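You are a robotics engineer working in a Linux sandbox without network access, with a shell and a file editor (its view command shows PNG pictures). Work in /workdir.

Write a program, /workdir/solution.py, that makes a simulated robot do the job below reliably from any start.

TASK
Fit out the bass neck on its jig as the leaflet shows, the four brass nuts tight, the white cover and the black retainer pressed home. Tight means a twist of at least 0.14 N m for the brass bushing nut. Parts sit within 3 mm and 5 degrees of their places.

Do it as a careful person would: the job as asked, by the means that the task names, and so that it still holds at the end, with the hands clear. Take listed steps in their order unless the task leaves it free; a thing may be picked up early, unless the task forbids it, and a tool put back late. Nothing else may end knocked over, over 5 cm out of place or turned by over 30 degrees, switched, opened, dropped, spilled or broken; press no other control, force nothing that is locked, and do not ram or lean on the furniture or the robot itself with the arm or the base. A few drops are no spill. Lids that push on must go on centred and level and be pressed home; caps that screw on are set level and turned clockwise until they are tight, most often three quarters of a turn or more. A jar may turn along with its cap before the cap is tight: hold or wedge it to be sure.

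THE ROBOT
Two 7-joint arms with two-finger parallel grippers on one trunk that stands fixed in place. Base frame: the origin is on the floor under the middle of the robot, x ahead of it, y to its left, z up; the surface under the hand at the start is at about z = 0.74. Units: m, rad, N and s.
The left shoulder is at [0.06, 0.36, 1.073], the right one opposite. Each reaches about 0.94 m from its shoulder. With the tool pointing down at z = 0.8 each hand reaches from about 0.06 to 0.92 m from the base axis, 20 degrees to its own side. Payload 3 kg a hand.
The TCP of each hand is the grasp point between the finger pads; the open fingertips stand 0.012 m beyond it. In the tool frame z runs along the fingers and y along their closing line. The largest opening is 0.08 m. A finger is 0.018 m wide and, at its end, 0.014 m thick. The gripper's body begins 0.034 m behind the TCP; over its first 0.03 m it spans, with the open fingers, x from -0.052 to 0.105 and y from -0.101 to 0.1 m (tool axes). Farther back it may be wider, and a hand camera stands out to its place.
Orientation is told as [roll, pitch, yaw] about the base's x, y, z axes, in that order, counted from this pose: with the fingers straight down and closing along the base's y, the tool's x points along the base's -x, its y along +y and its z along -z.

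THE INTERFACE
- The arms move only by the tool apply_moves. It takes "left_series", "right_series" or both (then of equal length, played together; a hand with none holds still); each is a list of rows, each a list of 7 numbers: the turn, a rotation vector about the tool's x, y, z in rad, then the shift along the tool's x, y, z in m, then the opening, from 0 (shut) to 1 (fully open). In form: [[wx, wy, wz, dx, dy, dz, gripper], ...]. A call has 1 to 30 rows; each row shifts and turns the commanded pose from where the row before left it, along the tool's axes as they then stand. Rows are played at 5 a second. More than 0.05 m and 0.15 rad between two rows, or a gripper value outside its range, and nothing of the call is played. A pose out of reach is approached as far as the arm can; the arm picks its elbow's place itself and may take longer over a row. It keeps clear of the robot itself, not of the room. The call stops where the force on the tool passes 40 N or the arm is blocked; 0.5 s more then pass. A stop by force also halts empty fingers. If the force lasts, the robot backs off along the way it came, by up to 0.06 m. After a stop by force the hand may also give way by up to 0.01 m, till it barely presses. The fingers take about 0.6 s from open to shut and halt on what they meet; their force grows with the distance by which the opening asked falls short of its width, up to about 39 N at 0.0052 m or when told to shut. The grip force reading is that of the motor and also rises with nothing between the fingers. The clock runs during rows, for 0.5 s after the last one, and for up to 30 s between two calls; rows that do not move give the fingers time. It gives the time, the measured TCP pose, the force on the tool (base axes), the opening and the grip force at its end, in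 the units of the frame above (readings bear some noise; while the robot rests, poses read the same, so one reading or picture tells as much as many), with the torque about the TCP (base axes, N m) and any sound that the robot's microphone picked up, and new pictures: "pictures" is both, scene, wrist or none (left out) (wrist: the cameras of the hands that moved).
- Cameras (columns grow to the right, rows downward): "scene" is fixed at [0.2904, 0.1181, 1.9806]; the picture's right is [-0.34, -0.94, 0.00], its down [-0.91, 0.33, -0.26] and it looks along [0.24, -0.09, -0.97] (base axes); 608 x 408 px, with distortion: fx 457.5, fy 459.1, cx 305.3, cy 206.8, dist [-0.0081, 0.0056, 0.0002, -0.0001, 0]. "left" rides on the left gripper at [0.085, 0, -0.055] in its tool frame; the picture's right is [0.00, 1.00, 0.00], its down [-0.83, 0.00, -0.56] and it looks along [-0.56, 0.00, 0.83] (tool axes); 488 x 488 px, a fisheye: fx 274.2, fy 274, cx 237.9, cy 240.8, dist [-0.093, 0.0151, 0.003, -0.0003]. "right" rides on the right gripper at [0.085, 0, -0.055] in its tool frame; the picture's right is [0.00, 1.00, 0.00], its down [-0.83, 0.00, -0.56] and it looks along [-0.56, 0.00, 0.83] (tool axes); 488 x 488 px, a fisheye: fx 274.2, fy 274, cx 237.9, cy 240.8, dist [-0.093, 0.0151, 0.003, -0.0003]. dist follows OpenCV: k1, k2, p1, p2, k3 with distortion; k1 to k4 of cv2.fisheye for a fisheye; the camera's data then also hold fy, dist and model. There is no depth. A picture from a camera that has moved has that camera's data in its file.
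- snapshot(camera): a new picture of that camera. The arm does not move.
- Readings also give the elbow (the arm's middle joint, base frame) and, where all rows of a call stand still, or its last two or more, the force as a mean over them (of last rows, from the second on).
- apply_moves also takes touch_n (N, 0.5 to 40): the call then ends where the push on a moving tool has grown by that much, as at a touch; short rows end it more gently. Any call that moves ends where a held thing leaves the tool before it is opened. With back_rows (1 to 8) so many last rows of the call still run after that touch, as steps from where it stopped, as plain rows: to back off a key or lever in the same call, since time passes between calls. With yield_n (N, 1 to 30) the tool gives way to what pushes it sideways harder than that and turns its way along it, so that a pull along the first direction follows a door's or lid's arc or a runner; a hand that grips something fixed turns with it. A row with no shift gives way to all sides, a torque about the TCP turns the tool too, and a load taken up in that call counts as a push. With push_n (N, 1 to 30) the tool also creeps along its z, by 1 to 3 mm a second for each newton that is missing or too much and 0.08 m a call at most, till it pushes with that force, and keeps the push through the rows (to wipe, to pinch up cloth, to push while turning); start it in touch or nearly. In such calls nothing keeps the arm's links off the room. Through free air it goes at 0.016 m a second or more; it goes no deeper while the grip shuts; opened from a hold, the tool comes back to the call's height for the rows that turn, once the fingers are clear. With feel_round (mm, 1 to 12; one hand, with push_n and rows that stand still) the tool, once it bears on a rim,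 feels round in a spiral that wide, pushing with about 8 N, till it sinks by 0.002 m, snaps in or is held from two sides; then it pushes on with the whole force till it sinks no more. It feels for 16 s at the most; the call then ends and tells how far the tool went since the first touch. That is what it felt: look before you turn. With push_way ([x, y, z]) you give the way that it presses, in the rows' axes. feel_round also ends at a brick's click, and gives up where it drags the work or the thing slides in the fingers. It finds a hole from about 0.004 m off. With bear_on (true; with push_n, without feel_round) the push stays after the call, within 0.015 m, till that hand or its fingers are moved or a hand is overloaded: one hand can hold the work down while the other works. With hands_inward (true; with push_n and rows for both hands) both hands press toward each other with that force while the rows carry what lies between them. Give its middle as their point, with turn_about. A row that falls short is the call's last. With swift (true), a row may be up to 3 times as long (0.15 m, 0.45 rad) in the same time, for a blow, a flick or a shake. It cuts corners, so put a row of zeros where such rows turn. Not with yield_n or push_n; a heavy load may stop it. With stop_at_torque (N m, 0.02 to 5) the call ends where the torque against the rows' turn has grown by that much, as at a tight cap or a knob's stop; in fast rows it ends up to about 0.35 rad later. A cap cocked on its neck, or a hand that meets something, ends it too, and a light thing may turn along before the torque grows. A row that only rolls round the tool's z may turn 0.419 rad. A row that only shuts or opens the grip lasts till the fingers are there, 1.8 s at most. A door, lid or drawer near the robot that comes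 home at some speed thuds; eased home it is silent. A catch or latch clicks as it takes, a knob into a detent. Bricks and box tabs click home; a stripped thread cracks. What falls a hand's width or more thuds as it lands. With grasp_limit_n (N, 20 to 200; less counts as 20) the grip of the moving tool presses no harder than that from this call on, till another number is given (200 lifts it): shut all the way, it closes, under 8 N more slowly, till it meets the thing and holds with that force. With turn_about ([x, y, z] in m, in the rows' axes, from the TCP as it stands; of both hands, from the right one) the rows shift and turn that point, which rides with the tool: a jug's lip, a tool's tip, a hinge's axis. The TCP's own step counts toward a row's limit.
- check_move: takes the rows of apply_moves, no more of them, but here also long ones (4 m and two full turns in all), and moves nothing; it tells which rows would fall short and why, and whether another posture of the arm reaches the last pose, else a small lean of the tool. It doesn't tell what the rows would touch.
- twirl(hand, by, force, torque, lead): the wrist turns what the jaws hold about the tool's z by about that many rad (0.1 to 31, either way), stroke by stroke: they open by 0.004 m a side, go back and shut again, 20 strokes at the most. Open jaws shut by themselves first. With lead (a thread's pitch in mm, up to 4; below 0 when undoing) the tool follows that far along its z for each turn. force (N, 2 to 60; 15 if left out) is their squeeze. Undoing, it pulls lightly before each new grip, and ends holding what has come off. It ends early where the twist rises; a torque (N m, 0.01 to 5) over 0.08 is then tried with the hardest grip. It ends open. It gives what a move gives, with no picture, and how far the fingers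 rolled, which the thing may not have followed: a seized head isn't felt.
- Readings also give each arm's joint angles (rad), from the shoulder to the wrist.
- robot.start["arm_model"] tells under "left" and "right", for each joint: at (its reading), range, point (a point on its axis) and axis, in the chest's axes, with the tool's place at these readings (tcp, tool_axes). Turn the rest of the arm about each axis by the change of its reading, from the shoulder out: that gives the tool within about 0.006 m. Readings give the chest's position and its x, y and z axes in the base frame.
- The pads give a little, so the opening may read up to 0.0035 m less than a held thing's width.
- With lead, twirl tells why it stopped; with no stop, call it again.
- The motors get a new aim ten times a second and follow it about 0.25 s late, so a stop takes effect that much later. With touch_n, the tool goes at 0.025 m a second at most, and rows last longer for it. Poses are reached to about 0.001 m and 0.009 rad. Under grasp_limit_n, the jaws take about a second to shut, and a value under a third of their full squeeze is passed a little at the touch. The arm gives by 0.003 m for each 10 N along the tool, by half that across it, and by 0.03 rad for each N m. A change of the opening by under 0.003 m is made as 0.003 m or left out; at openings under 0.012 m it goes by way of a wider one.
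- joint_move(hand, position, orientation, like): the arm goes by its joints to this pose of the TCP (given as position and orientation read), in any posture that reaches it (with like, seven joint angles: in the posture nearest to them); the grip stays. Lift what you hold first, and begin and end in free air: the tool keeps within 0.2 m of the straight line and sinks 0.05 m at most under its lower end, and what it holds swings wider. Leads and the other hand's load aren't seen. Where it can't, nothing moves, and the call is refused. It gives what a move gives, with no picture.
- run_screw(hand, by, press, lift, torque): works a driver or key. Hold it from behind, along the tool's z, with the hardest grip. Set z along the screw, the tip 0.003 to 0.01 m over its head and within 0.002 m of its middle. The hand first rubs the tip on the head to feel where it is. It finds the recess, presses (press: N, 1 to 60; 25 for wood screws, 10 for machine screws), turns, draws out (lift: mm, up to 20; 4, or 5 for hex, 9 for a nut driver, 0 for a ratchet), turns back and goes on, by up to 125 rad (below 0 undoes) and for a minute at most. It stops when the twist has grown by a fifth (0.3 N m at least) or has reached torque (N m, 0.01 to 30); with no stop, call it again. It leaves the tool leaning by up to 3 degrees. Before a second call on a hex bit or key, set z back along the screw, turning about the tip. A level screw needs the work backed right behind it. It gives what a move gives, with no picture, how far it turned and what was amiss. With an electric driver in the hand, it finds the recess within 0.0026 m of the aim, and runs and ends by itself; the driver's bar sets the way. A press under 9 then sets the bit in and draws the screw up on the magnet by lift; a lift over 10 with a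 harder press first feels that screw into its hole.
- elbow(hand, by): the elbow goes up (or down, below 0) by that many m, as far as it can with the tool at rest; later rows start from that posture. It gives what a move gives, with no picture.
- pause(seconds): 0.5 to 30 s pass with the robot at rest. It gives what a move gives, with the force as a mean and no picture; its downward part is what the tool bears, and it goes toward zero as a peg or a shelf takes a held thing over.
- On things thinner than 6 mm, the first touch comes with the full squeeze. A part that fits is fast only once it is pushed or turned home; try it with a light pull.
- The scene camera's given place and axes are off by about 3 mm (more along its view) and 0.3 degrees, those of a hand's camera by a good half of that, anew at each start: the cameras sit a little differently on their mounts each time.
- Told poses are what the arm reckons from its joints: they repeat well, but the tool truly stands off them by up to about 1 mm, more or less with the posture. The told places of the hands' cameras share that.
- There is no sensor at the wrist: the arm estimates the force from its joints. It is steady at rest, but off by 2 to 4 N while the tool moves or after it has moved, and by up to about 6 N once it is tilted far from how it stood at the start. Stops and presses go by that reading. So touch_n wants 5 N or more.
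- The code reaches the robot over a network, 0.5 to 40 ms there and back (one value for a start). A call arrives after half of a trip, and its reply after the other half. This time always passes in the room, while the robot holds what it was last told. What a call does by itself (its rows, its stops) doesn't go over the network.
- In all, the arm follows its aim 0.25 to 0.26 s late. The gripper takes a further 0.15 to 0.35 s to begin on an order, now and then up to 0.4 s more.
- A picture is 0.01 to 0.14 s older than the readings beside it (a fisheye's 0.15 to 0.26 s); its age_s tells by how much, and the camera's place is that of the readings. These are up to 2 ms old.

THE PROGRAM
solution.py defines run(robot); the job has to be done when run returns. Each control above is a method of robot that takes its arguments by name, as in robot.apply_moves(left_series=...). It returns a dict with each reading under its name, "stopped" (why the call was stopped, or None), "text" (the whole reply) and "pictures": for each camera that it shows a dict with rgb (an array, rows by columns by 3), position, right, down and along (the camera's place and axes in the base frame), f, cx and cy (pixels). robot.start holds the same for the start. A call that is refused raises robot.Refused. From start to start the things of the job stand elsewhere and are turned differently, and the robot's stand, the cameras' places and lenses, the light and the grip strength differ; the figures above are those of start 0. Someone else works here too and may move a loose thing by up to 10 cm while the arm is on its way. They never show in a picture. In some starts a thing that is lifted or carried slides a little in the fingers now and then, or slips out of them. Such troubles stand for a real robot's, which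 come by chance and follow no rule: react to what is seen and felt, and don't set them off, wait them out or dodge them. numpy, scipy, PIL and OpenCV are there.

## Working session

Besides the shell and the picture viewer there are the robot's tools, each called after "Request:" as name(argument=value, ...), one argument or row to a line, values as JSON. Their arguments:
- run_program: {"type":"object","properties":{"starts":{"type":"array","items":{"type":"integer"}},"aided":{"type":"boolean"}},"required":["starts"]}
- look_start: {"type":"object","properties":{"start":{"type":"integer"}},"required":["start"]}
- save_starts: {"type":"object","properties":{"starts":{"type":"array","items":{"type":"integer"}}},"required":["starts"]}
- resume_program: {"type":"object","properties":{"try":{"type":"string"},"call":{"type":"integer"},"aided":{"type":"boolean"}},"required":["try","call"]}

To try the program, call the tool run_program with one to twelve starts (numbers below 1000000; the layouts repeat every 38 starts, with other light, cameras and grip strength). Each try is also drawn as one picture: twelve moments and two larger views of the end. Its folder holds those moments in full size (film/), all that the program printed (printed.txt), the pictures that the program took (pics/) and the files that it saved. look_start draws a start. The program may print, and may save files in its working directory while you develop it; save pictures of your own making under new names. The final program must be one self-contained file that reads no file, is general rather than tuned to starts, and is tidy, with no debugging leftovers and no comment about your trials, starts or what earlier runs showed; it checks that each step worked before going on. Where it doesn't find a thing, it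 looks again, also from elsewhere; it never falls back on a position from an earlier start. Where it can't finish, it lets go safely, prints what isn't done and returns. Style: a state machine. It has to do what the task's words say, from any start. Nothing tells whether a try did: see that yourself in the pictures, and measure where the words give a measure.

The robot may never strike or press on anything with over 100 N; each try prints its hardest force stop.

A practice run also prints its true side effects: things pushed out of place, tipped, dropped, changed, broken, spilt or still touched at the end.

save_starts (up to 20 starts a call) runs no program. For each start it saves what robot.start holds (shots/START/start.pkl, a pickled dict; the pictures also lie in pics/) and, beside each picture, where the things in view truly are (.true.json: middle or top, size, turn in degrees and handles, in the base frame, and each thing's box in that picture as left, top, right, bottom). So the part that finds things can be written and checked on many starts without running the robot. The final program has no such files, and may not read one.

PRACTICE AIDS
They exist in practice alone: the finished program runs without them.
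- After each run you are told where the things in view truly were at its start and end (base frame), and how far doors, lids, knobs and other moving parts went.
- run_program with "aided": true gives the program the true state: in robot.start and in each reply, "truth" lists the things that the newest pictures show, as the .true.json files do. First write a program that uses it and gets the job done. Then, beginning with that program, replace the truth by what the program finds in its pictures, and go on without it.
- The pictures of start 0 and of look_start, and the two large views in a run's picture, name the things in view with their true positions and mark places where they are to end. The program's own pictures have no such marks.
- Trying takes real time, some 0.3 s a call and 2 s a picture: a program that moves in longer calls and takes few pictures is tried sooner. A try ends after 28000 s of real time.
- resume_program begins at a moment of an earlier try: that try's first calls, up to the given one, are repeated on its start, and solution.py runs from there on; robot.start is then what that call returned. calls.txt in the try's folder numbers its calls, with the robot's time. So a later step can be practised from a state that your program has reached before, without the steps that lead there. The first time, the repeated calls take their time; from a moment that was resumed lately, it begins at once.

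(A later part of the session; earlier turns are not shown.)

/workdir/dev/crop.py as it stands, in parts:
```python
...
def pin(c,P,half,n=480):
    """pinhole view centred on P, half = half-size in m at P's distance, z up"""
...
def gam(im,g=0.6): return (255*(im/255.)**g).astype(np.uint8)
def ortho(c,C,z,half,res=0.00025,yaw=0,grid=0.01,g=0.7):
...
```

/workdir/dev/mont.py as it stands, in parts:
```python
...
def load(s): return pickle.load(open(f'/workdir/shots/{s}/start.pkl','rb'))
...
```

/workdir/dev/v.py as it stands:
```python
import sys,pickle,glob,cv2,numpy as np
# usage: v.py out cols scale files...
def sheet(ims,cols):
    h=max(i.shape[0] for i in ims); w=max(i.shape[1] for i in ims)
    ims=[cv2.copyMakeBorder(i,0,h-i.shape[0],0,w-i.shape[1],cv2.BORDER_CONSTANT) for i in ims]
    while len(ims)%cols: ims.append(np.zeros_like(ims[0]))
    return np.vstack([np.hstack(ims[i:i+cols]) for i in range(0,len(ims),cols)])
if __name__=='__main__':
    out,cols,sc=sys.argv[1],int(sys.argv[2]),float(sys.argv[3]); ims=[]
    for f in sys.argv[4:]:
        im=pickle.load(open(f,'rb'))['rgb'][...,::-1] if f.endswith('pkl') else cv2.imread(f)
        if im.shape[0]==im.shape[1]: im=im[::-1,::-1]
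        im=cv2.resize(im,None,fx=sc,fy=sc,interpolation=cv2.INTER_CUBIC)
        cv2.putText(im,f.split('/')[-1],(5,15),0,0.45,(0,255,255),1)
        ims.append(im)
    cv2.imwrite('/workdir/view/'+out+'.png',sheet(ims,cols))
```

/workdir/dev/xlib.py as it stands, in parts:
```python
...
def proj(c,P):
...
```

View /workdir/view/a.png

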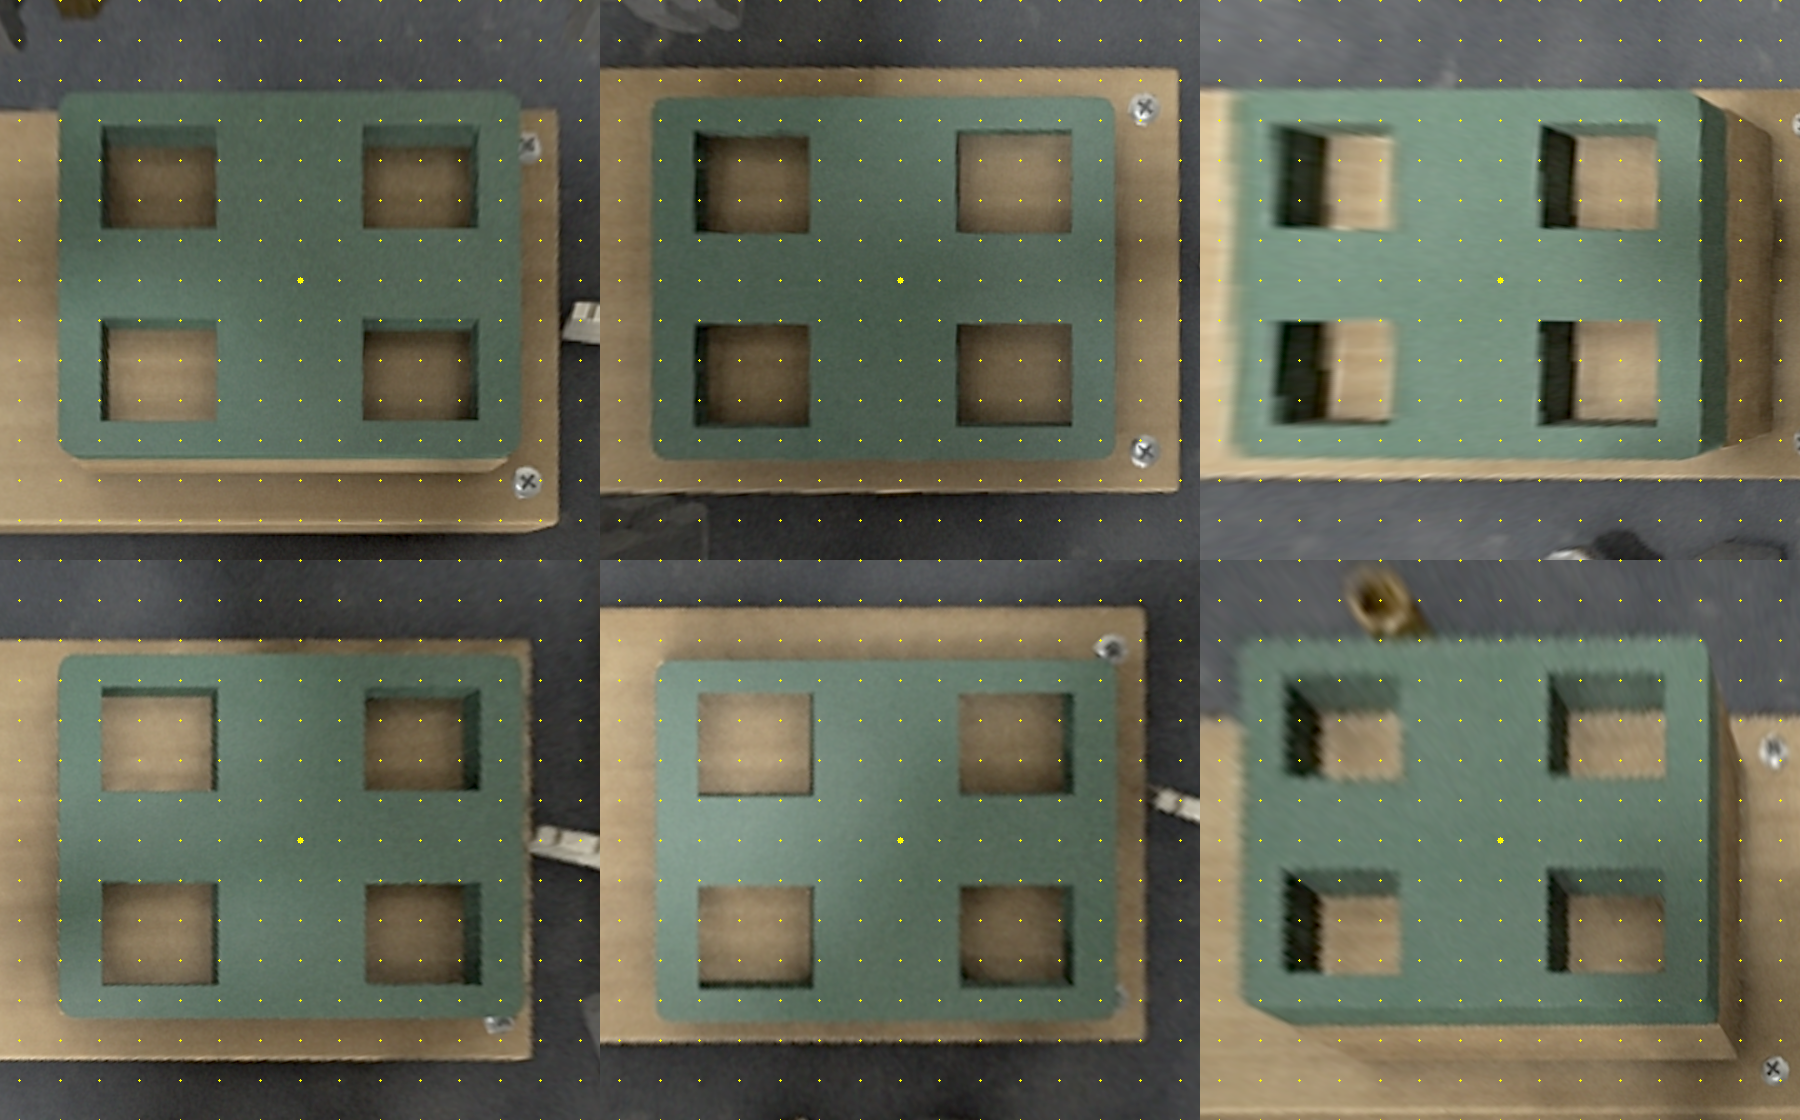

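```bash
mkdir -p /workdir/src; cd /workdir; cat > src/a_geometry.py <<'E'
import itertools
import math

import cv2
import numpy as np
from scipy import ndimage
from scipy.spatial.transform import Rotation

MM = 0.001
UP = np.array([0.0, 0.0, 1.0])
FINGERS_DOWN = np.diag([-1.0, 1.0, -1.0])


# ---------------------------------------------------------------- poses (4 x 4 matrices)

def turn(vector):
    return Rotation.from_rotvec(vector).as_matrix()


def turn_vector(matrix):
    return Rotation.from_matrix(matrix[:3, :3]).as_rotvec()


def pose(place=(0, 0, 0), axes=None, yaw=0.0):
    result = np.eye(4)
    result[:3, :3] = turn(UP * yaw) if axes is None else axes
    result[:3, 3] = place
    return result


def inverse(a):
    return pose(-a[:3, :3].T @ a[:3, 3], a[:3, :3].T)


def apply(a, points):
    return np.asarray(points, float) @ a[:3, :3].T + a[:3, 3]


def shifted(a, by):
    return pose(a[:3, 3] + by, a[:3, :3])


def nudged(a, step):
    """The pose shifted by step[:3] and turned about its own origin by step[3:], both in outer axes."""
    return pose(a[:3, 3] + step[:3], turn(step[3:6]) @ a[:3, :3])


def gap(a, b):
    """Distance and angle between two poses."""
    return np.linalg.norm(a[:3, 3] - b[:3, 3]), np.linalg.norm(turn_vector(a[:3, :3].T @ b[:3, :3]))


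def yaw_of(a):
    return math.atan2(a[1, 0] - a[0, 1], a[0, 0] + a[1, 1])


def tilt_of(a):
    return math.acos(np.clip(a[2, 2], -1, 1))


def wrap(angle, period=2 * math.pi):
    return (angle + period / 2) % period - period / 2


def unit(vector):
    return vector / (np.linalg.norm(vector, axis=-1, keepdims=True) + 1e-12)


def pointing(yaw=0.0, pitch=0.0):
    """Tool axes with the fingers down, leant by pitch about their closing line and turned by yaw."""
    return turn(UP * yaw) @ turn([0, pitch, 0]) @ FINGERS_DOWN


# ---------------------------------------------------------------- shapes (drawn in mm, kept in m)

def box(length, width, x=0.0, y=0.0):
    return np.array([[-1, -1], [1, -1], [1, 1], [-1, 1]]) * [length / 2, width / 2] + [x, y]


def disc(diameter, x=0.0, y=0.0, sides=24):
    angles = (np.arange(sides) + 0.5) * 2 * math.pi / sides
    return np.c_[np.cos(angles), np.sin(angles)] * diameter / 2 + [x, y]


def mirrored(half):
    """A counter-clockwise outline from its half with y > 0, given with falling x."""
    half = np.array(half, float)
    return np.vstack([half, half[::-1] * [1, -1]])


class Shape:
    """A rigid thing made of upright prisms (outline, bottom, top), less the pits sunk into it."""

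    def __init__(self, solids, pits=(), cell=0.2, spacing=1.5):
        self.cell = cell * MM
        prisms = [(np.asarray(o, float) * MM, a * MM, b * MM, sign)
                  for group, sign in ((solids, 1), (pits, -1)) for o, a, b in group]
        self._paint(prisms)
        self._trace(prisms, spacing * MM)
        self.corners = np.vstack([np.c_[o, np.full(len(o), z)] for o, a, b, sign in prisms if sign > 0 for z in (a, b)])
        self.middle = (self.corners.min(0) + self.corners.max(0)) / 2
        self.radius = np.linalg.norm(self.corners - self.middle, axis=1).max()

    def _paint(self, prisms):
        """Maps of the lowest and highest material over each cell, a little smaller than the thing."""
        flat = np.vstack([p[0] for p in prisms])
        self.origin = flat.min(0) - 3 * self.cell
        size = np.ceil((flat.max(0) - self.origin) / self.cell).astype(int) + 4
        self.low, self.high = np.full(size, np.inf), np.full(size, -np.inf)
        for outline, bottom, top, sign in prisms:
            mask = np.zeros(size, np.uint8)
            cv2.fillPoly(mask, [np.round((outline - self.origin)[:, ::-1] / self.cell * 16).astype(np.int32)], 1, shift=4)
            inside = (cv2.erode if sign > 0 else cv2.dilate)(mask, np.ones((3, 3), np.uint8)) > 0
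            if sign > 0:
                self.low[inside] = np.minimum(self.low[inside], bottom)
                self.high[inside] = np.maximum(self.high[inside], top)
            else:
                self.high[inside] = np.minimum(self.high[inside], bottom)

    def _trace(self, prisms, spacing):
        """Points along every edge, each with its direction and the normals of the two faces that meet there."""
        rows = []
        for index, (outline, bottom, top, sign) in enumerate(prisms):
            sides = np.c_[np.roll(outline, -1, 0) - outline, np.zeros(len(outline))]
            normals = sign * np.cross(unit(sides), UP)
            for k, (corner, side, normal) in enumerate(zip(outline, sides, normals)):
                count = max(1, int(np.linalg.norm(side) / spacing + 0.137))
                for share in (np.arange(count) + 0.5) / count:
                    place = np.r_[corner, 0] + share * side
                    rows.append((place + UP * top, unit(side), normal, UP, index))
                    rows.append((place + UP * bottom, unit(side), normal, -sign * UP, index))
                count = int((top - bottom) / spacing + 0.137) if sign > 0 else 0
                for share in (np.arange(count) + 0.5) / count:
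                    rows.append((np.r_[corner, bottom + share * (top - bottom)], UP, normal, normals[k - 1], index))
        self.points, self.ways, self.face_a, self.face_b, self.owner = (np.array(c) for c in zip(*rows))
        self.sharp = (self.face_a * self.face_b).sum(1) < 0.7

    def holds(self, points):
        """Which of these points (own frame) lie in the material."""
        index = np.rint((points[..., :2] - self.origin) / self.cell).astype(int)
        i, j = np.clip(index[..., 0], 0, self.low.shape[0] - 1), np.clip(index[..., 1], 0, self.low.shape[1] - 1)
        return (points[..., 2] > self.low[i, j] + 0.1 * MM) & (points[..., 2] < self.high[i, j] - 0.1 * MM)

    def hides(self, points, eye):
        """Which of these points the thing hides from the eye (all in its own frame)."""
        steps = np.r_[np.arange(0.5, 6, 0.5), np.arange(6, 30, 1.0), np.arange(30, 70, 2.0)] * MM
        return self.holds(points[:, None] + unit(eye - points)[:, None] * steps[:, None]).any(1)

    def seen_from(self, eye):
        """Indices of the edge points that show, and whether each lies on an outline rather than a crease."""
        sight = eye - self.points
        front_a, front_b = (sight * self.face_a).sum(1) > 0, (sight * self.face_b).sum(1) > 0
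        outline = front_a != front_b
        index = np.nonzero(outline | (front_a & front_b & self.sharp))[0]
        index = index[~self.hides(self.points[index], eye)]
        return index, outline[index]
E
cat > dev/metro.py <<'E'
import sys,glob,pickle; sys.path[:0]=['/workdir/src','/workdir/dev']
from a_geometry import *
from xlib import proj,ori2R
from crop import pin,gam,L,ortho
from v import sheet
from scipy.optimize import least_squares
def fixcam(c,fix):
    """fix: 6-vector in the camera's axes"""
    A=np.array([c['right'],c['down'],c['along']]); c=dict(c)
    c['position']=c['position']+fix[:3]@A
    c['right'],c['down'],c['along']=turn(fix[3:6]).T@A
    return c
def measure(c,uv,n,reach,chan=None):
    img=c['rgb'].astype(np.float32)
    if chan is not None: img=(img@np.array(chan,np.float32))[...,None]
    s=np.arange(-reach-1,reach+1.01,0.5); t=np.c_[-n[:,1],n[:,0]]
    P=uv[:,None,None]+s[None,:,None,None]*n[:,None,None]+np.array([-1,0,1])[None,None,:,None]*t[:,None,None]
    P=P.reshape(len(uv),-1,2).astype(np.float32)
    pr=cv2.remap(img,P[...,0],P[...,1],cv2.INTER_CUBIC).reshape(len(uv),len(s),3,-1).mean(2)
    g=np.linalg.norm(pr[:,2:]-pr[:,:-2],axis=2); ss=s[1:-1]
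    pk=np.zeros_like(g); pk[:,1:-1]=(g[:,1:-1]>=g[:,2:])&(g[:,1:-1]>=g[:,:-2])
    k=np.clip(np.argmax(pk*g*np.exp(-.5*(ss/reach*1.5)**2),1),1,len(ss)-2); i=np.arange(len(uv))
    a,b,d=g[i,k-1],g[i,k],g[i,k+1]; off=ss[k]+0.5*np.clip(0.5*(a-d)/(a-2*b+d-1e-9),-1,1)
    return off,b*pk[i,k]
def fit(make,par,T,views,free=(),dof=(0,1,2,5),cam=None,freecam=False,reaches=(5,3,2,1.5,1.5),chan=None,g0=6,outline_only=False,perview=0,verbose=True):
    par=dict(par); cam=np.zeros(6) if cam is None else cam.copy(); pv=np.zeros((len(views),3))
    for reach in reaches:
        S=make(par); D=[]
        for k in free:
            p2=dict(par); p2[k]+=1e-3; D.append((make(p2).points-S.points)/1e-3)
        obs=[]
        for vi,c0 in enumerate(views):
            c=fixcam(c0,cam); c['position']=c['position']+pv[vi]
            idx,ol=S.seen_from(apply(inverse(T),c['position']))
            if outline_only: idx=idx[ol]
            uv=proj(c,apply(T,S.points[idx])); d=proj(c,apply(T,S.points[idx]+S.ways[idx]*1e-4))-uv
            ok=(np.linalg.norm(uv-244,axis=1)<255)&(uv[:,1]<395)&(uv.min(1)>5)&(uv.max(1)<482)&~((uv[:,1]>300)&(abs(uv[:,0]-240)>85))
            idx,uv,d=idx[ok],uv[ok],unit(d[ok]); n=np.c_[d[:,1],-d[:,0]]
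            if len(idx)==0: obs.append(None); continue
            off,st=measure(c,uv,n,reach,chan)
            obs.append((idx,uv+off[:,None]*n,n,st**2/(st**2+g0**2)))
        nd=len(dof); nf=len(free)
        def res(x,split=False):
            step=np.zeros(6); step[list(dof)]=x[:nd]*1e-3; T2=nudged(T,step)
            P=S.points+sum(Dk*xk for Dk,xk in zip(D,x[nd:nd+nf]))
            cm=cam+(x[nd+nf:nd+nf+6]*1e-3 if freecam else 0); out=[]
            q=pv+(x[-3*len(views):].reshape(-1,3)*1e-3 if perview else 0)
            for vi,(c0,o) in enumerate(zip(views,obs)):
                if o is None: continue
                c=fixcam(c0,cm); c['position']=c['position']+q[vi]
                out.append(((proj(c,apply(T2,P[o[0]]))-o[1])*o[2]).sum(1)*o[3])
            if split: return out
            if perview: out.append(q.ravel()*1e3*perview)
            out.append(x*1e-2)
            return np.concatenate(out)
        x=least_squares(res,np.zeros(nd+nf+6*freecam+(3*len(views) if perview else 0)),loss='cauchy',f_scale=0.2*reach,max_nfev=15).x
        r=res(x,True)
        step=np.zeros(6); step[list(dof)]=x[:nd]*1e-3; T=nudged(T,step)
        for k,xk in zip(free,x[nd:]): par[k]+=xk
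        if freecam: cam=cam+x[nd+nf:nd+nf+6]*1e-3
        if perview: pv=pv+x[-3*len(views):].reshape(-1,3)*1e-3
    if verbose:
        print('pose',T[:3,3].round(5),np.degrees(turn_vector(T)).round(2),{k:round(float(par[k]),2) for k in free})
        print('med res',[round(float(np.median(abs(a))),2) for a in r],'cam',(cam*1e3).round(2))
        if perview: print((pv*1e3).round(2).tolist())
    vs=[]
    for vi,c0 in enumerate(views):
        c=fixcam(c0,cam); c['position']=c['position']+pv[vi]; vs.append(c)
    return T,par,cam,vs
def draw(S,T,c,half,n=480,at=None):
    im,(P,r,dn,half,n)=pin(c,apply(T,S.middle if at is None else at),half,n); im=gam(im,.7).copy()
    idx,ol=S.seen_from(apply(inverse(T),c['position'])); Q=apply(T,S.points[idx])-c['position']
    a=P-c['position']; d=np.linalg.norm(a); a=a/d; Q=Q/(Q@a)[:,None]*d
    for q,o in zip(Q,ol): cv2.circle(im,(int((q@r/half+1)/2*n),int((q@dn/half+1)/2*n)),1,(0,0,255) if o else (255,100,0),-1)
    return im
def LL(f): return [pickle.load(open(x,'rb')) for x in sorted(glob.glob('/workdir/runs/'+f))]
E
cat > dev/m1.py <<'E'
from metro import *
def plate(p):
    return Shape([(box(p['L'],p['W'],p['ox']),-p['d'],0)],[(box(p['a'],p['b'],sx*p['px'],sy*p['py']),-p['d'],0) for sx in(-1,1) for sy in(-1,1)],cell=.3,spacing=3)
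par=dict(L=115,W=90,ox=0,d=5.5,a=28.6,b=25.4,px=32.5,py=24)
V=LL('005*/*green.pkl')
T=pose([0.7158,-0.0775,0.773],yaw=-np.pi/2)
T,par,cam,vs=fit(plate,par,T,V,free=list(par),freecam=True,chan=[1,-1,0],g0=3,outline_only=False)
T,par,cam,vs=fit(plate,par,T,V,free=list(par),cam=cam,freecam=True,chan=[1,-1,0],g0=3,reaches=(2,1.5,1.5),perview=1)
T,par,cam,vs=fit(plate,par,T,V,free=list(par),cam=cam,freecam=True,g0=6,reaches=(2,1.5,1.5),perview=1)
pickle.dump(cam,open('/workdir/dev/cam9.pkl','wb'))
V=LL('004*/snap_01[234]*')+LL('004*/snap_022*')
T,par,cam,vs=fit(plate,par,pose([0.672,-0.04,0.773],yaw=-np.pi/2),V,free=[],freecam=True,chan=[1,-1,0],g0=3,reaches=(9,7,5,3,2,1.5))
E
cd dev; time python3 m1.py
```

```text
pose [ 0.71543 -0.07648  0.7747 ] [ -0.    -0.   -90.26] {'L': 115.16, 'W': 90.02, 'ox': 0.0, 'd': 5.06, 'a': 28.73, 'b': 25.54, 'px': 32.6, 'py': 24.06}
med res [0.39, 0.32, 0.32, 0.27, 0.25, 0.3, 0.21, 0.37] cam [-0.32 -0.28 -1.95 -3.34  3.46  6.73]
pose [ 0.71553 -0.07651  0.7743 ] [ -0.    -0.   -90.01] {'L': 114.63, 'W': 89.76, 'ox': -0.0, 'd': 4.95, 'a': 28.54, 'b': 25.51, 'px': 32.41, 'py': 23.94}
med res [0.23, 0.16, 0.22, 0.17, 0.2, 0.2, 0.17, 0.26] cam [ 0.24 -0.49 -0.89 -3.26  0.53  1.54]
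[[0.93, 0.79, 0.26], [-0.05, 0.59, 0.67], [0.51, 0.03, -0.05], [-0.09, 0.16, -0.22], [-0.18, -0.02, -0.07], [0.07, -0.21, 0.45], [0.05, -0.3, 0.01], [-0.08, -0.06, -0.36]]
pose [ 0.71544 -0.07645  0.77474] [  0.     0.   -89.91] {'L': 114.44, 'W': 89.52, 'ox': -0.06, 'd': 5.19, 'a': 28.7, 'b': 25.57, 'px': 32.33, 'py': 23.89}
med res [0.25, 0.2, 0.21, 0.18, 0.19, 0.13, 0.11, 0.27] cam [-0.2  -0.28 -0.9  -3.3   2.99  0.84]
[[0.69, 0.58, 0.05], [-0.1, 0.73, 0.61], [0.36, 0.03, -0.06], [-0.18, 0.39, -0.17], [-0.18, -0.02, -0.29], [0.15, -0.12, 0.44], [0.02, -0.18, 0.09], [-0.04, -0.37, -1.64]]
pose [ 0.67546 -0.03729  0.7788 ] [  0.    0.  -88.6] {}
med res [0.06, 0.04, 0.05, 0.04] cam [  2.47   6.76  -2.72   6.53  -1.05 -26.72]
real	0m3.711s
user	0m6.617s
sys	0m0.116s
```

```bash
cd /workdir/dev; cat > m2.py <<'E'
from metro import *
def plate(p):
    return Shape([(box(p['L'],p['W'],p['ox']),-p['d'],0)],[(box(p['a'],p['b'],sx*p['px'],sy*p['py']),-p['d'],0) for sx in(-1,1) for sy in(-1,1)],cell=.3,spacing=3)
par=dict(L=115,W=90,ox=0,d=5,a=28.6,b=25.6,px=32.5,py=24)
V=LL('005*/*green.pkl')
cam=pickle.load(open('cam9.pkl','rb'))
for v in V[1:7]:
    T=pose([0.7155,-0.0765,0.7745],yaw=-np.pi/2)
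    T,p,_,vs=fit(plate,par,T,[v],cam=cam,dof=range(6),reaches=(3,2,1.5,1.5))
ims=[]
V=LL('005*/*head.pkl')
ims=[ortho(fixcam(c,cam),[0.5135,-0.03],0.755,(0.11,0.05),res=0.00015,yaw=-np.pi/2-0.0175) for c in V]
cv2.imwrite('/workdir/view/a.png',np.vstack(ims[:3]))
E
python3 m2.py
```

```text
pose [ 0.71589 -0.07717  0.7736 ] [ 8.000e-02  5.000e-02 -8.988e+01] {}
med res [0.2] cam [-0.2  -0.28 -0.9  -3.3   2.99  0.84]
pose [ 0.71513 -0.07626  0.7742 ] [ -0.15   0.19 -89.89] {}
med res [0.22] cam [-0.2  -0.28 -0.9  -3.3   2.99  0.84]
pose [ 0.71569 -0.07613  0.77455] [ 0.000e+00  2.000e-02 -8.999e+01] {}
med res [0.17] cam [-0.2  -0.28 -0.9  -3.3   2.99  0.84]
pose [ 0.7157  -0.0767   0.77454] [  0.13   0.17 -89.9 ] {}
med res [0.21] cam [-0.2  -0.28 -0.9  -3.3   2.99  0.84]
pose [ 0.71509 -0.07651  0.77352] [-6.000e-02 -1.100e-01 -8.989e+01] {}
med res [0.14] cam [-0.2  -0.28 -0.9  -3.3   2.99  0.84]
pose [ 0.71583 -0.07582  0.77434] [-3.00e-02 -1.00e-02 -8.99e+01] {}
med res [0.13] cam [-0.2  -0.28 -0.9  -3.3   2.99  0.84]
```

View /workdir/view/a.png

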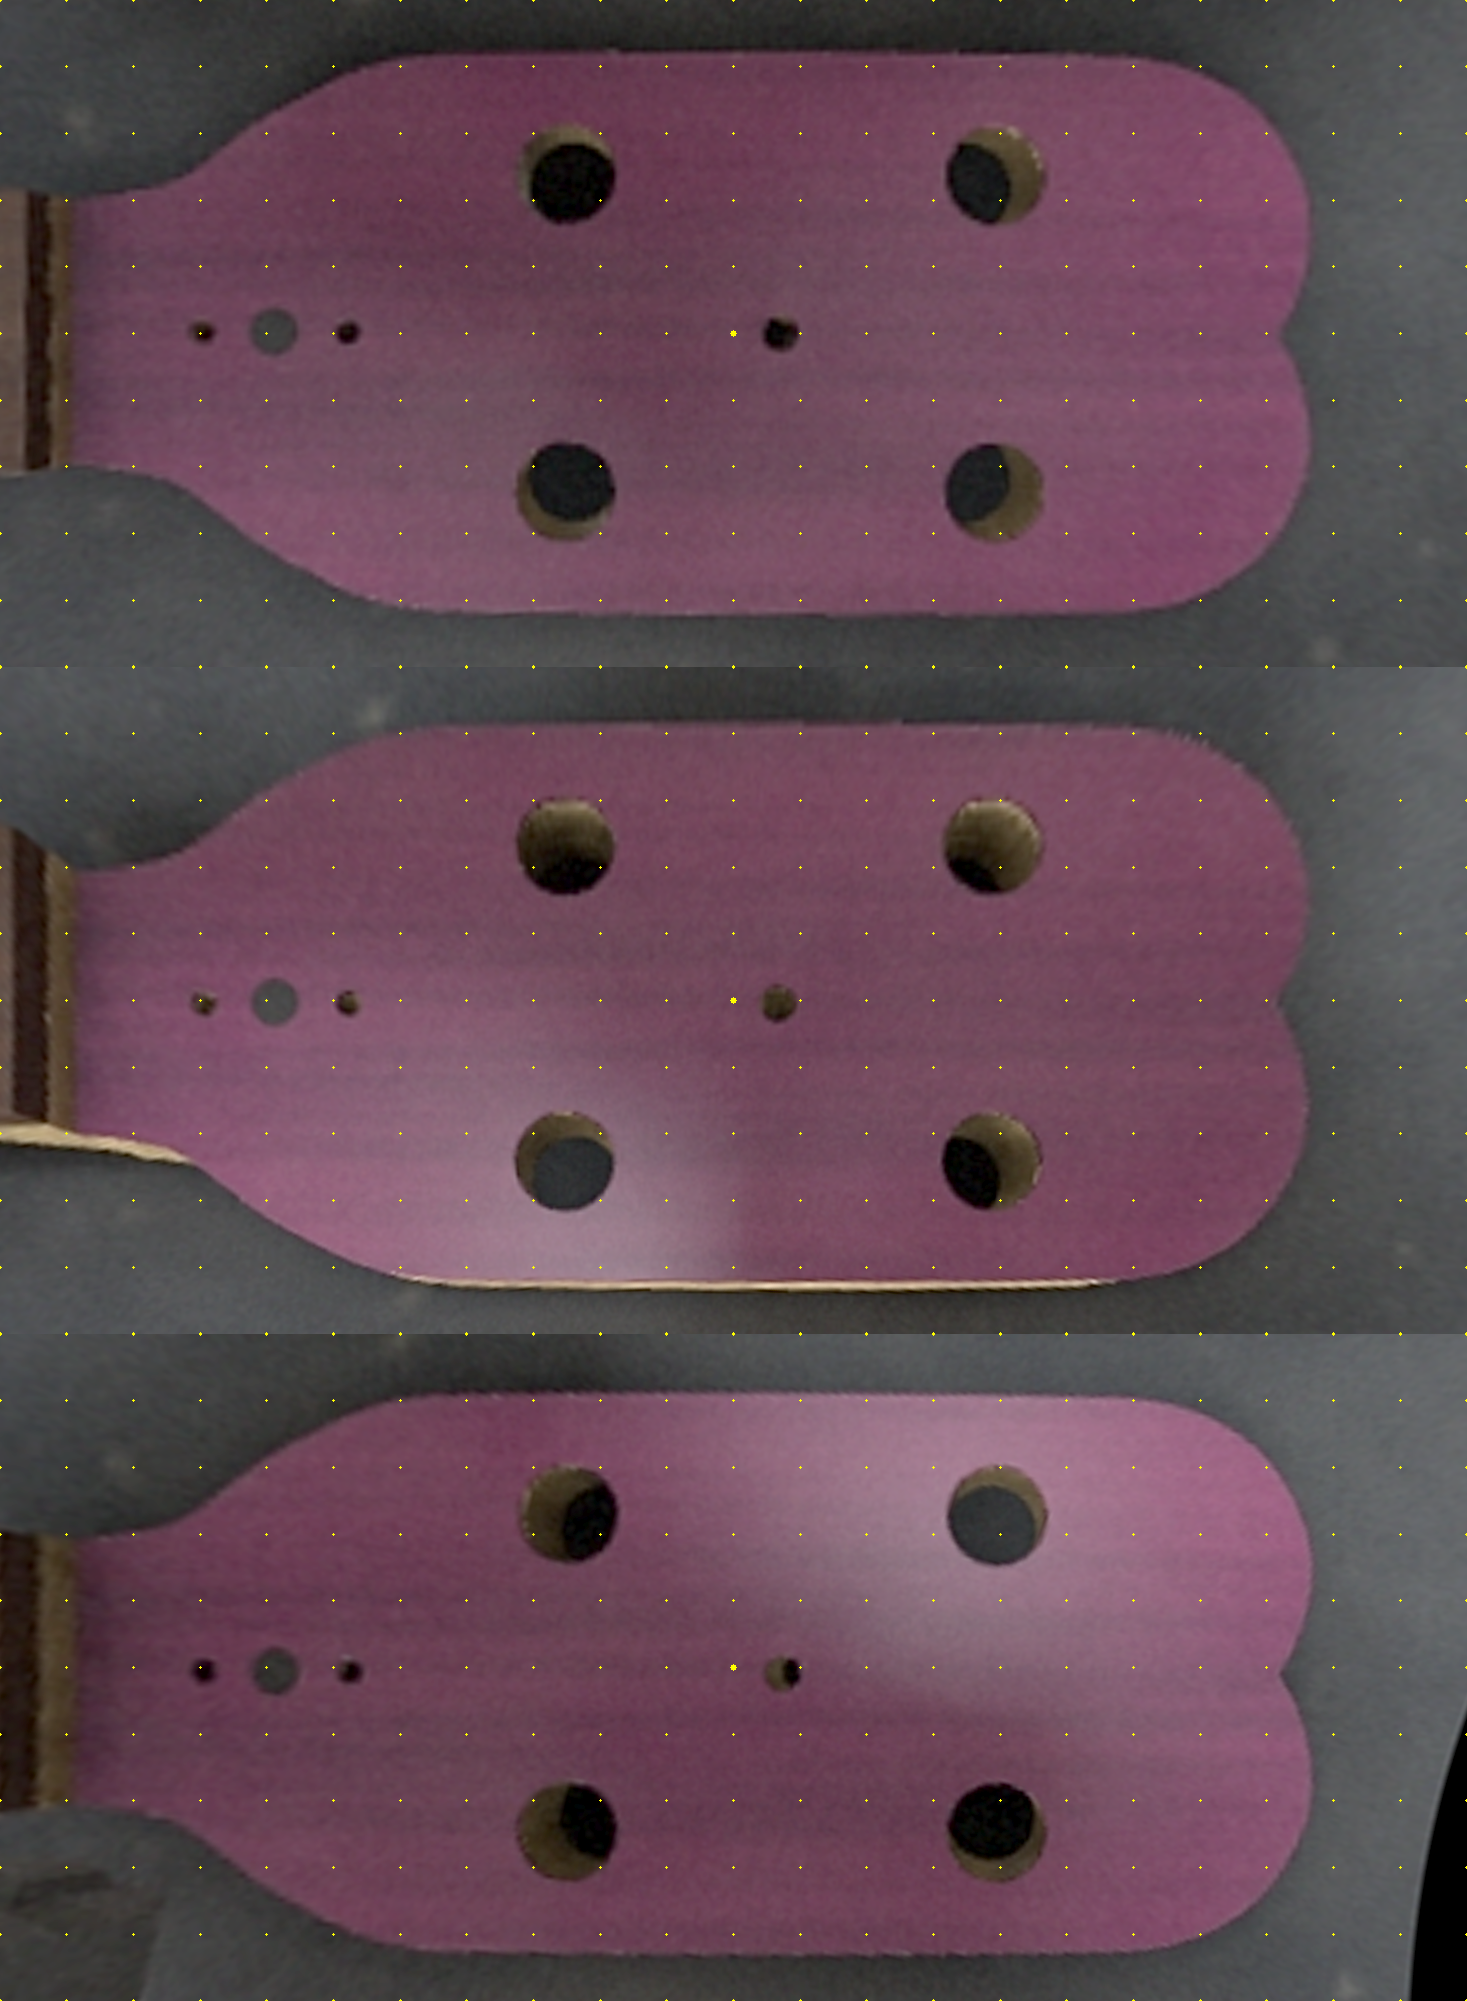

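```bash
cd /workdir/dev; cat > m3.py <<'E'
from metro import *
cam=pickle.load(open('cam9.pkl','rb'))
ims=[]
# machine head: origin under the post, key toward +x
def mh(p):
    key=mirrored([(p['k3'],p['w3']),(p['k2'],p['w2']),(p['k1b'],p['w1b']),(p['k1'],p['w1'])])
    return Shape([(box(p['a'],p['b']),0,p['h']),(disc(p['d1']),p['h'],p['z1']),(disc(p['d2']),p['z1'],p['z2']),(disc(p['d3']),p['z2'],p['z3']),
      (box(p['k1']-p['a']/2,p['ws'],(p['k1']+p['a']/2)/2),p['kz']-p['ws']/2,p['kz']+p['ws']/2),(key,p['kz']-p['kt']/2,p['kz']+p['kt']/2)])
par=dict(a=23,b=26,h=13,d1=12,z1=25.5,d2=13.4,z2=35.5,d3=10,z3=53,k1=33,w1=4,k1b=46,w1b=13.6,k2=51,w2=13.6,k3=57,w3=10,ws=4.2,kz=6.5,kt=3.5)
V=LL('005*/*_mh.pkl')
yaw=np.radians(-40); c=np.array([0.542,-0.471,.74])-0.023*np.array([np.cos(yaw),np.sin(yaw),0])
T,p,_,vs=fit(mh,par,pose(c,yaw=yaw),V,cam=cam,reaches=(6,4,3),outline_only=True,perview=2)
T,p,_,vs=fit(mh,par,T,vs,free=[k for k in par if k not in('k1b','k2')],reaches=(3,2,1.5,1.5),outline_only=False,perview=2)
ims+=[draw(mh(p),T,v,0.045,380) for v in vs]
def cover(p):
    o=mirrored([(20,p['a']),(18.5,p['b']),(2,p['c']),(-17.5,p['d']),(p['e'],p['f'])]); o[[0,-1],0]=p['g']
    return Shape([(o,-p['t'],0)])
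par=dict(a=2.8,b=4.5,c=8.7,d=10.7,e=-20,f=9,g=20,t=3)
V=LL('005*/*_cover.pkl')
T,p,_,vs=fit(cover,par,pose([0.666,-0.468,0.75],yaw=np.radians(-43)),V,cam=cam,dof=(0,1,2,5),reaches=(6,4,3),perview=2)
T,p,_,vs=fit(cover,par,T,vs,free=[k for k in par if k!='g'],dof=(0,1,2,5),reaches=(3,2,1.5),perview=2)
ims+=[draw(cover(p),T,v,0.025,380) for v in vs]
def ret(p):
    return Shape([(disc(p['d1']),-p['t1'],0),(disc(p['d2']),-p['t2'],-p['t1']),(disc(p['d3']),-20,-p['t2'])])
par=dict(d1=19,t1=5,d2=11,t2=12,d3=4.8)
V=LL('005*/*_ret.pkl')
T,p,_,vs=fit(ret,par,pose([0.601,-0.159,0.76]),V,cam=cam,dof=(0,1,2),reaches=(4,3),g0=3)
T,p,_,vs=fit(ret,par,T,vs,free=list(par),dof=(0,1,2),reaches=(3,2,1.5),perview=2,g0=3)
ims+=[draw(ret(p),T,v,0.02,380) for v in vs]
def bone(p): return Shape([(box(p['L'],p['W']),0,p['H'])])
par=dict(L=40,W=5,H=11.5)
V=LL('005*/*_bone.pkl')
T0=pose([0.715,-0.183,0.751],turn(UP*np.radians(73))@turn([0,np.radians(15),0]))@pose([0,0,-.0057])
T,p,_,vs=fit(bone,par,T0,V,cam=cam,dof=range(6),reaches=(6,4,3))
T,p,_,vs=fit(bone,par,T,vs,free=list(par),dof=range(6),reaches=(3,2,1.5))
ims+=[draw(bone(p),T,v,0.025,380) for v in vs]
def wash(p): return Shape([(disc(p['D']),-p['t'],0)],[(disc(p['d']),-p['t'],0)])
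par=dict(D=22.7,d=14.2,t=1.6)
V=LL('005*/*_washer.pkl')
T,p,_,vs=fit(wash,par,pose([0.675,-0.331,0.758]),V,cam=cam,dof=(0,1,2),reaches=(4,3))
T,p,_,vs=fit(wash,par,T,vs,free=list(par),dof=(0,1,2),reaches=(2,1.5,1.5),perview=2)
ims+=[draw(wash(p),T,v,0.018,380) for v in vs]
def nut(p): return Shape([(disc(p['D']/np.cos(np.pi/6),sides=6),0,p['t'])],[(disc(p['d']),0,p['t'])])
par=dict(D=19,d=13.5,t=8)
V=LL('005*/*_cover.pkl')[:1]+LL('005*/snap_019*')+LL('005*/snap_029*')+LL('005*/snap_031*')
T,p,_,vs=fit(nut,par,pose([0.758,-0.504,0.74],yaw=np.radians(-176)),V[:2],cam=cam,dof=(0,1,5),reaches=(4,3))
T,p,_,vs=fit(nut,par,T,vs,free=list(par),dof=(0,1,5),reaches=(2,1.5,1.5))
ims+=[draw(nut(p),T,v,0.018,380) for v in vs]
cv2.imwrite('/workdir/view/a.png',sheet(ims,5))
E
python3 m3.py | grep -v '^\[\['
```

```text
pose [ 0.52424 -0.45485  0.73786] [  0.     0.   -38.74] {}
med res [0.63, 0.65, 0.58, 0.82, 0.84] cam [-0.2  -0.28 -0.9  -3.3   2.99  0.84]
pose [ 0.52383 -0.45565  0.73873] [  0.     0.   -39.33] {'a': 22.85, 'b': 26.31, 'h': 13.57, 'd1': 13.83, 'z1': 26.13, 'd2': 13.86, 'z2': 36.16, 'd3': 8.94, 'z3': 53.79, 'k1': 33.4, 'w1': 4.97, 'w1b': 14.12, 'w2': 14.33, 'k3': 57.56, 'w3': 9.61, 'ws': 3.69, 'kz': 9.52, 'kt': 1.71}
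med res [0.39, 0.32, 0.42, 0.43, 0.31] cam [0. 0. 0. 0. 0. 0.]
pose [ 0.66688 -0.46768  0.74967] [  0.     0.   -42.39] {}
med res [0.22, 0.3, 0.37, 0.27] cam [-0.2  -0.28 -0.9  -3.3   2.99  0.84]
pose [ 0.66665 -0.46754  0.74981] [  0.     0.   -42.42] {'a': 2.6, 'b': 4.36, 'c': 8.93, 'd': 10.65, 'e': -19.61, 'f': 8.95, 't': 3.46}
med res [0.1, 0.14, 0.16, 0.12] cam [0. 0. 0. 0. 0. 0.]
pose [ 0.60156 -0.15896  0.76039] [0. 0. 0.] {}
med res [1.3, 0.7, 0.28] cam [-0.2  -0.28 -0.9  -3.3   2.99  0.84]
pose [ 0.60144 -0.15908  0.76139] [0. 0. 0.] {'d1': 18.46, 't1': 6.24, 'd2': 9.27, 't2': 11.83, 'd3': 4.95}
med res [0.25, 0.17, 0.39] cam [0. 0. 0. 0. 0. 0.]
pose [ 0.71602 -0.18215  0.74326] [-13.     8.63  72.04] {}
med res [0.2, 0.26] cam [-0.2  -0.28 -0.9  -3.3   2.99  0.84]
pose [ 0.71628 -0.18133  0.74366] [-13.91   8.76  72.17] {'L': 41.18, 'W': 5.17, 'H': 10.44}
med res [0.15, 0.21] cam [0. 0. 0. 0. 0. 0.]
pose [ 0.67571 -0.33004  0.75717] [0. 0. 0.] {}
med res [0.47, 0.46, 0.37] cam [-0.2  -0.28 -0.9  -3.3   2.99  0.84]
pose [ 0.67573 -0.32999  0.75718] [0. 0. 0.] {'D': 22.55, 'd': 14.7, 't': 1.35}
med res [0.12, 0.29, 0.17] cam [0. 0. 0. 0. 0. 0.]
pose [ 0.7578  -0.50264  0.74   ] [  -0.     -0.   -176.35] {}
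med res [0.27, 0.22] cam [-0.2  -0.28 -0.9  -3.3   2.99  0.84]
pose [ 0.75793 -0.50272  0.74   ] [  -0.     -0.   -176.59] {'D': 18.83, 'd': 13.97, 't': 7.77}
med res [0.16, 0.14] cam [0. 0. 0. 0. 0. 0.]
```

View /workdir/view/a.png

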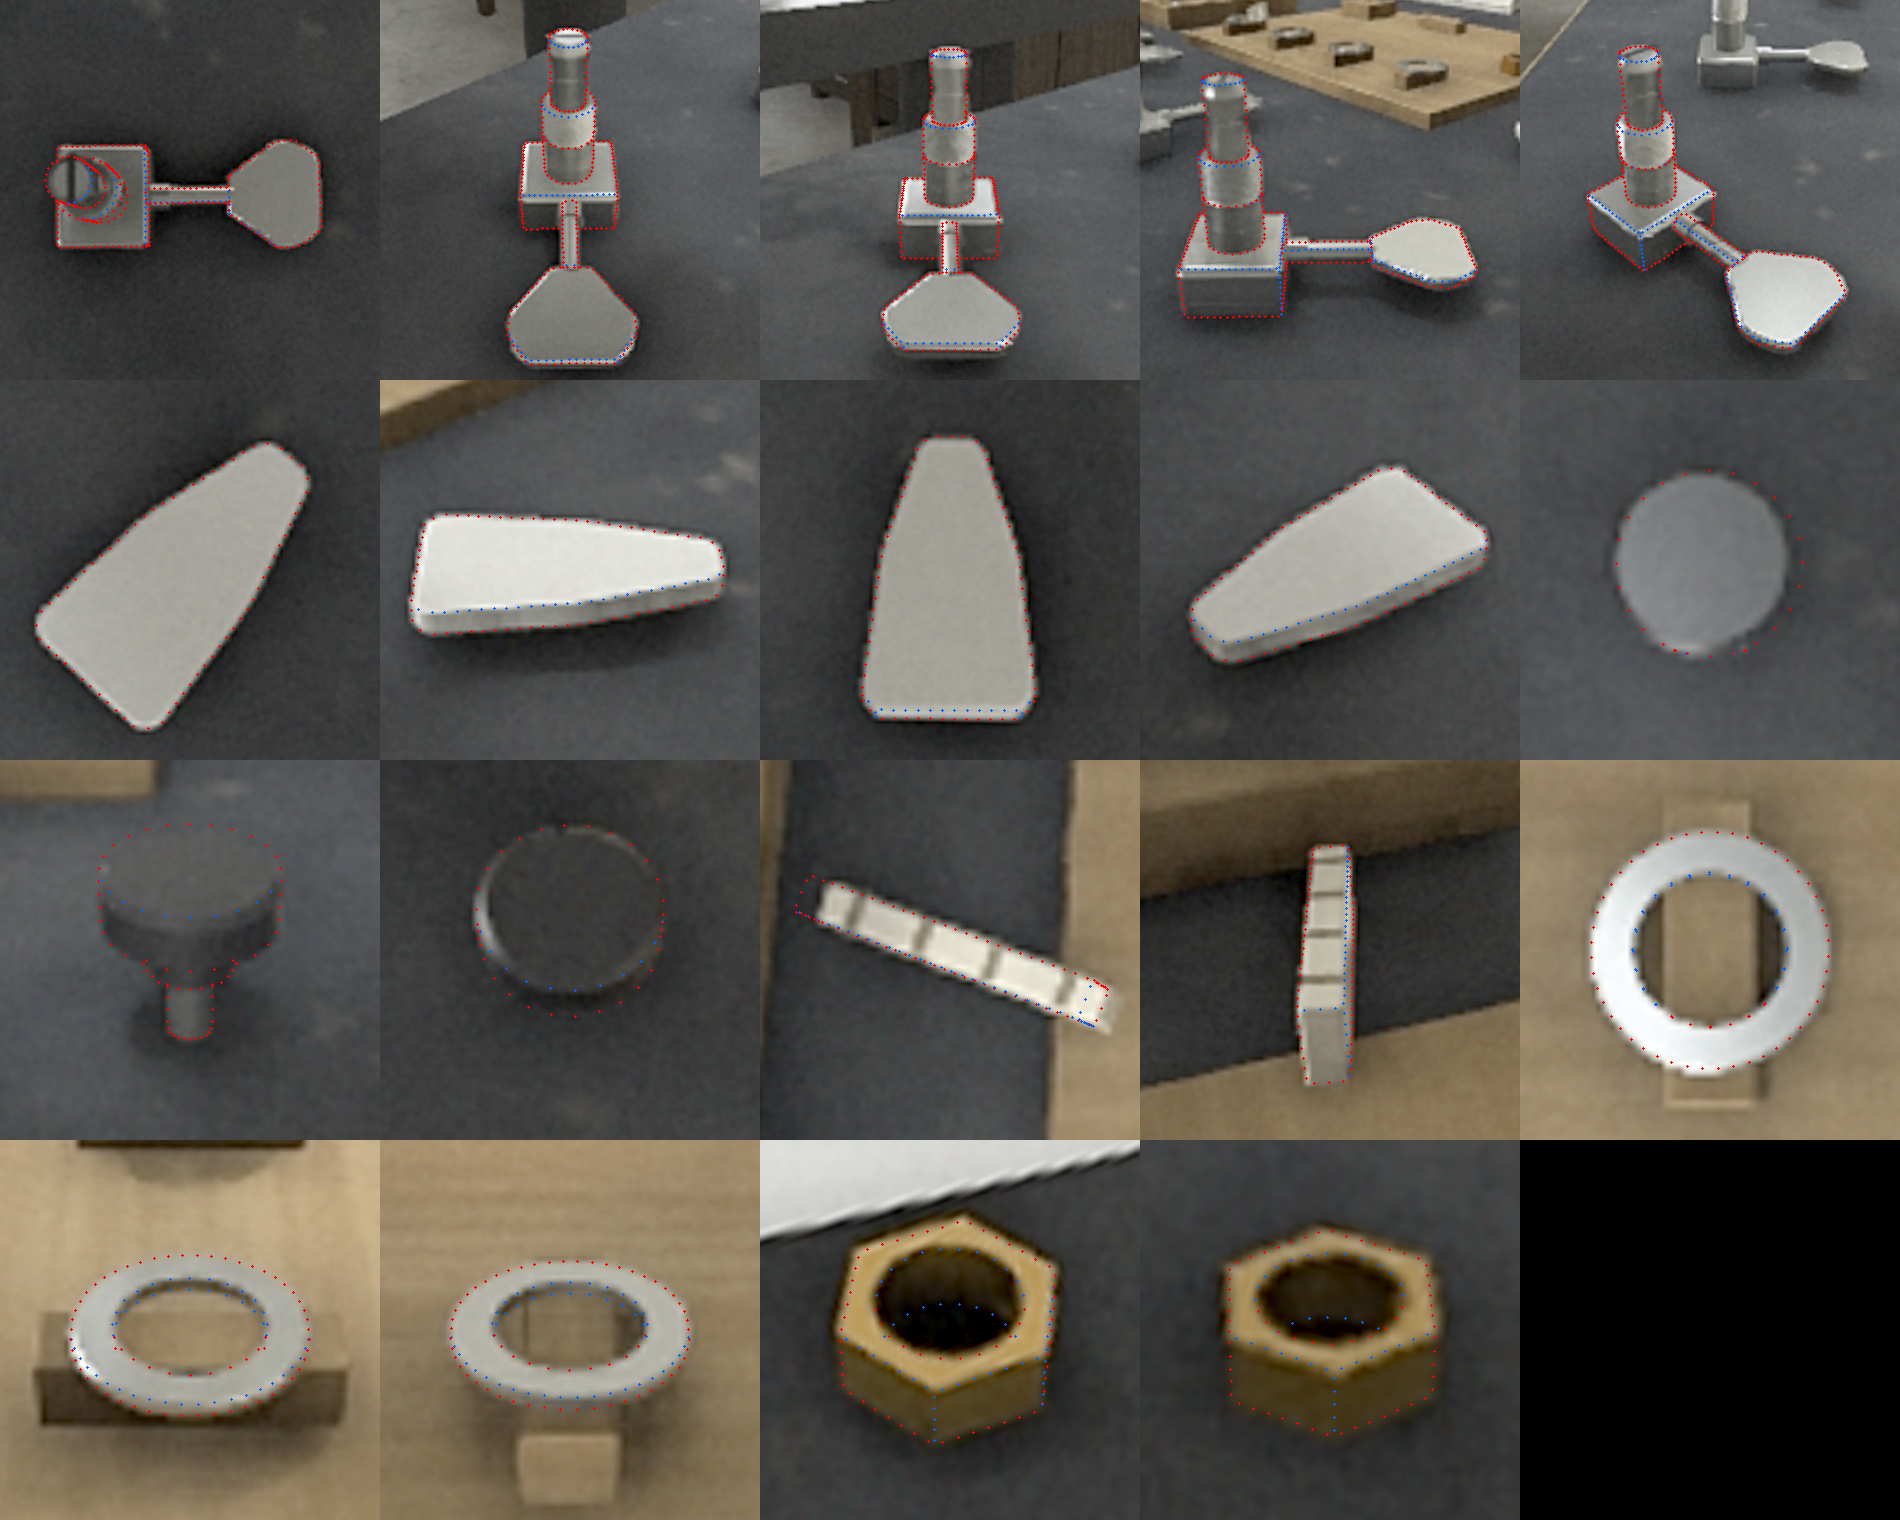

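```bash
cd /workdir/dev; cat > m4.py <<'E'
from metro import *
cam=pickle.load(open('cam9.pkl','rb'))
ims=[]
def board(p):
    return Shape([(box(p['L'],p['W'],p['ox'],p['oy']),0,8)]+[(box(p['rw'],p['rl'],x,0),8,p['rh']) for x in(-78,-26,26,78)]+
     [(box(p['al'],p['aw'],p['ax'],p['ay']),8,p['ah']),(box(p['bl'],p['bw'],p['bx'],p['by']),8,p['bh']),(box(p['cl'],p['cw'],p['cx']-p['cs'],p['cy']),8,p['ch']),(box(p['cl'],p['cw'],p['cx']+p['cs'],p['cy']),8,p['ch'])],cell=.5,spacing=3)
V=[fixcam(c,cam) for c in LL('005*/*_board.pkl')+LL('005*/*_washer.pkl')]
ims=[ortho(V[0],[0.725,-0.305],0.748,(0.125,0.1),res=0.0003,yaw=-np.pi/2),ortho(V[2],[0.725,-0.305],0.756,(0.125,0.1),res=0.0003,yaw=-np.pi/2)]
W=LL('004*/snap_015*')
ims+=[ortho(W[0],[0.67,0.55],0.758,(0.125,0.1),res=0.0003,yaw=-np.pi/2+0.0),ortho(L('004*/snap_021*'),[0.49,0.60],0.765,(0.125,0.1),res=0.0003,yaw=-np.pi/2-0.035)]
cv2.imwrite('/workdir/view/a.png',sheet(ims,2))
ims=[gam(c['rgb'][::-1,::-1,::-1][40:260,50:450],.6) for c in LL('005*/*fingers.pkl')]
cv2.imwrite('/workdir/view/b.png',cv2.resize(sheet(ims,2),None,fx=2,fy=2,interpolation=cv2.INTER_CUBIC))
E
python3 m4.py
```

```text
(no output)
```

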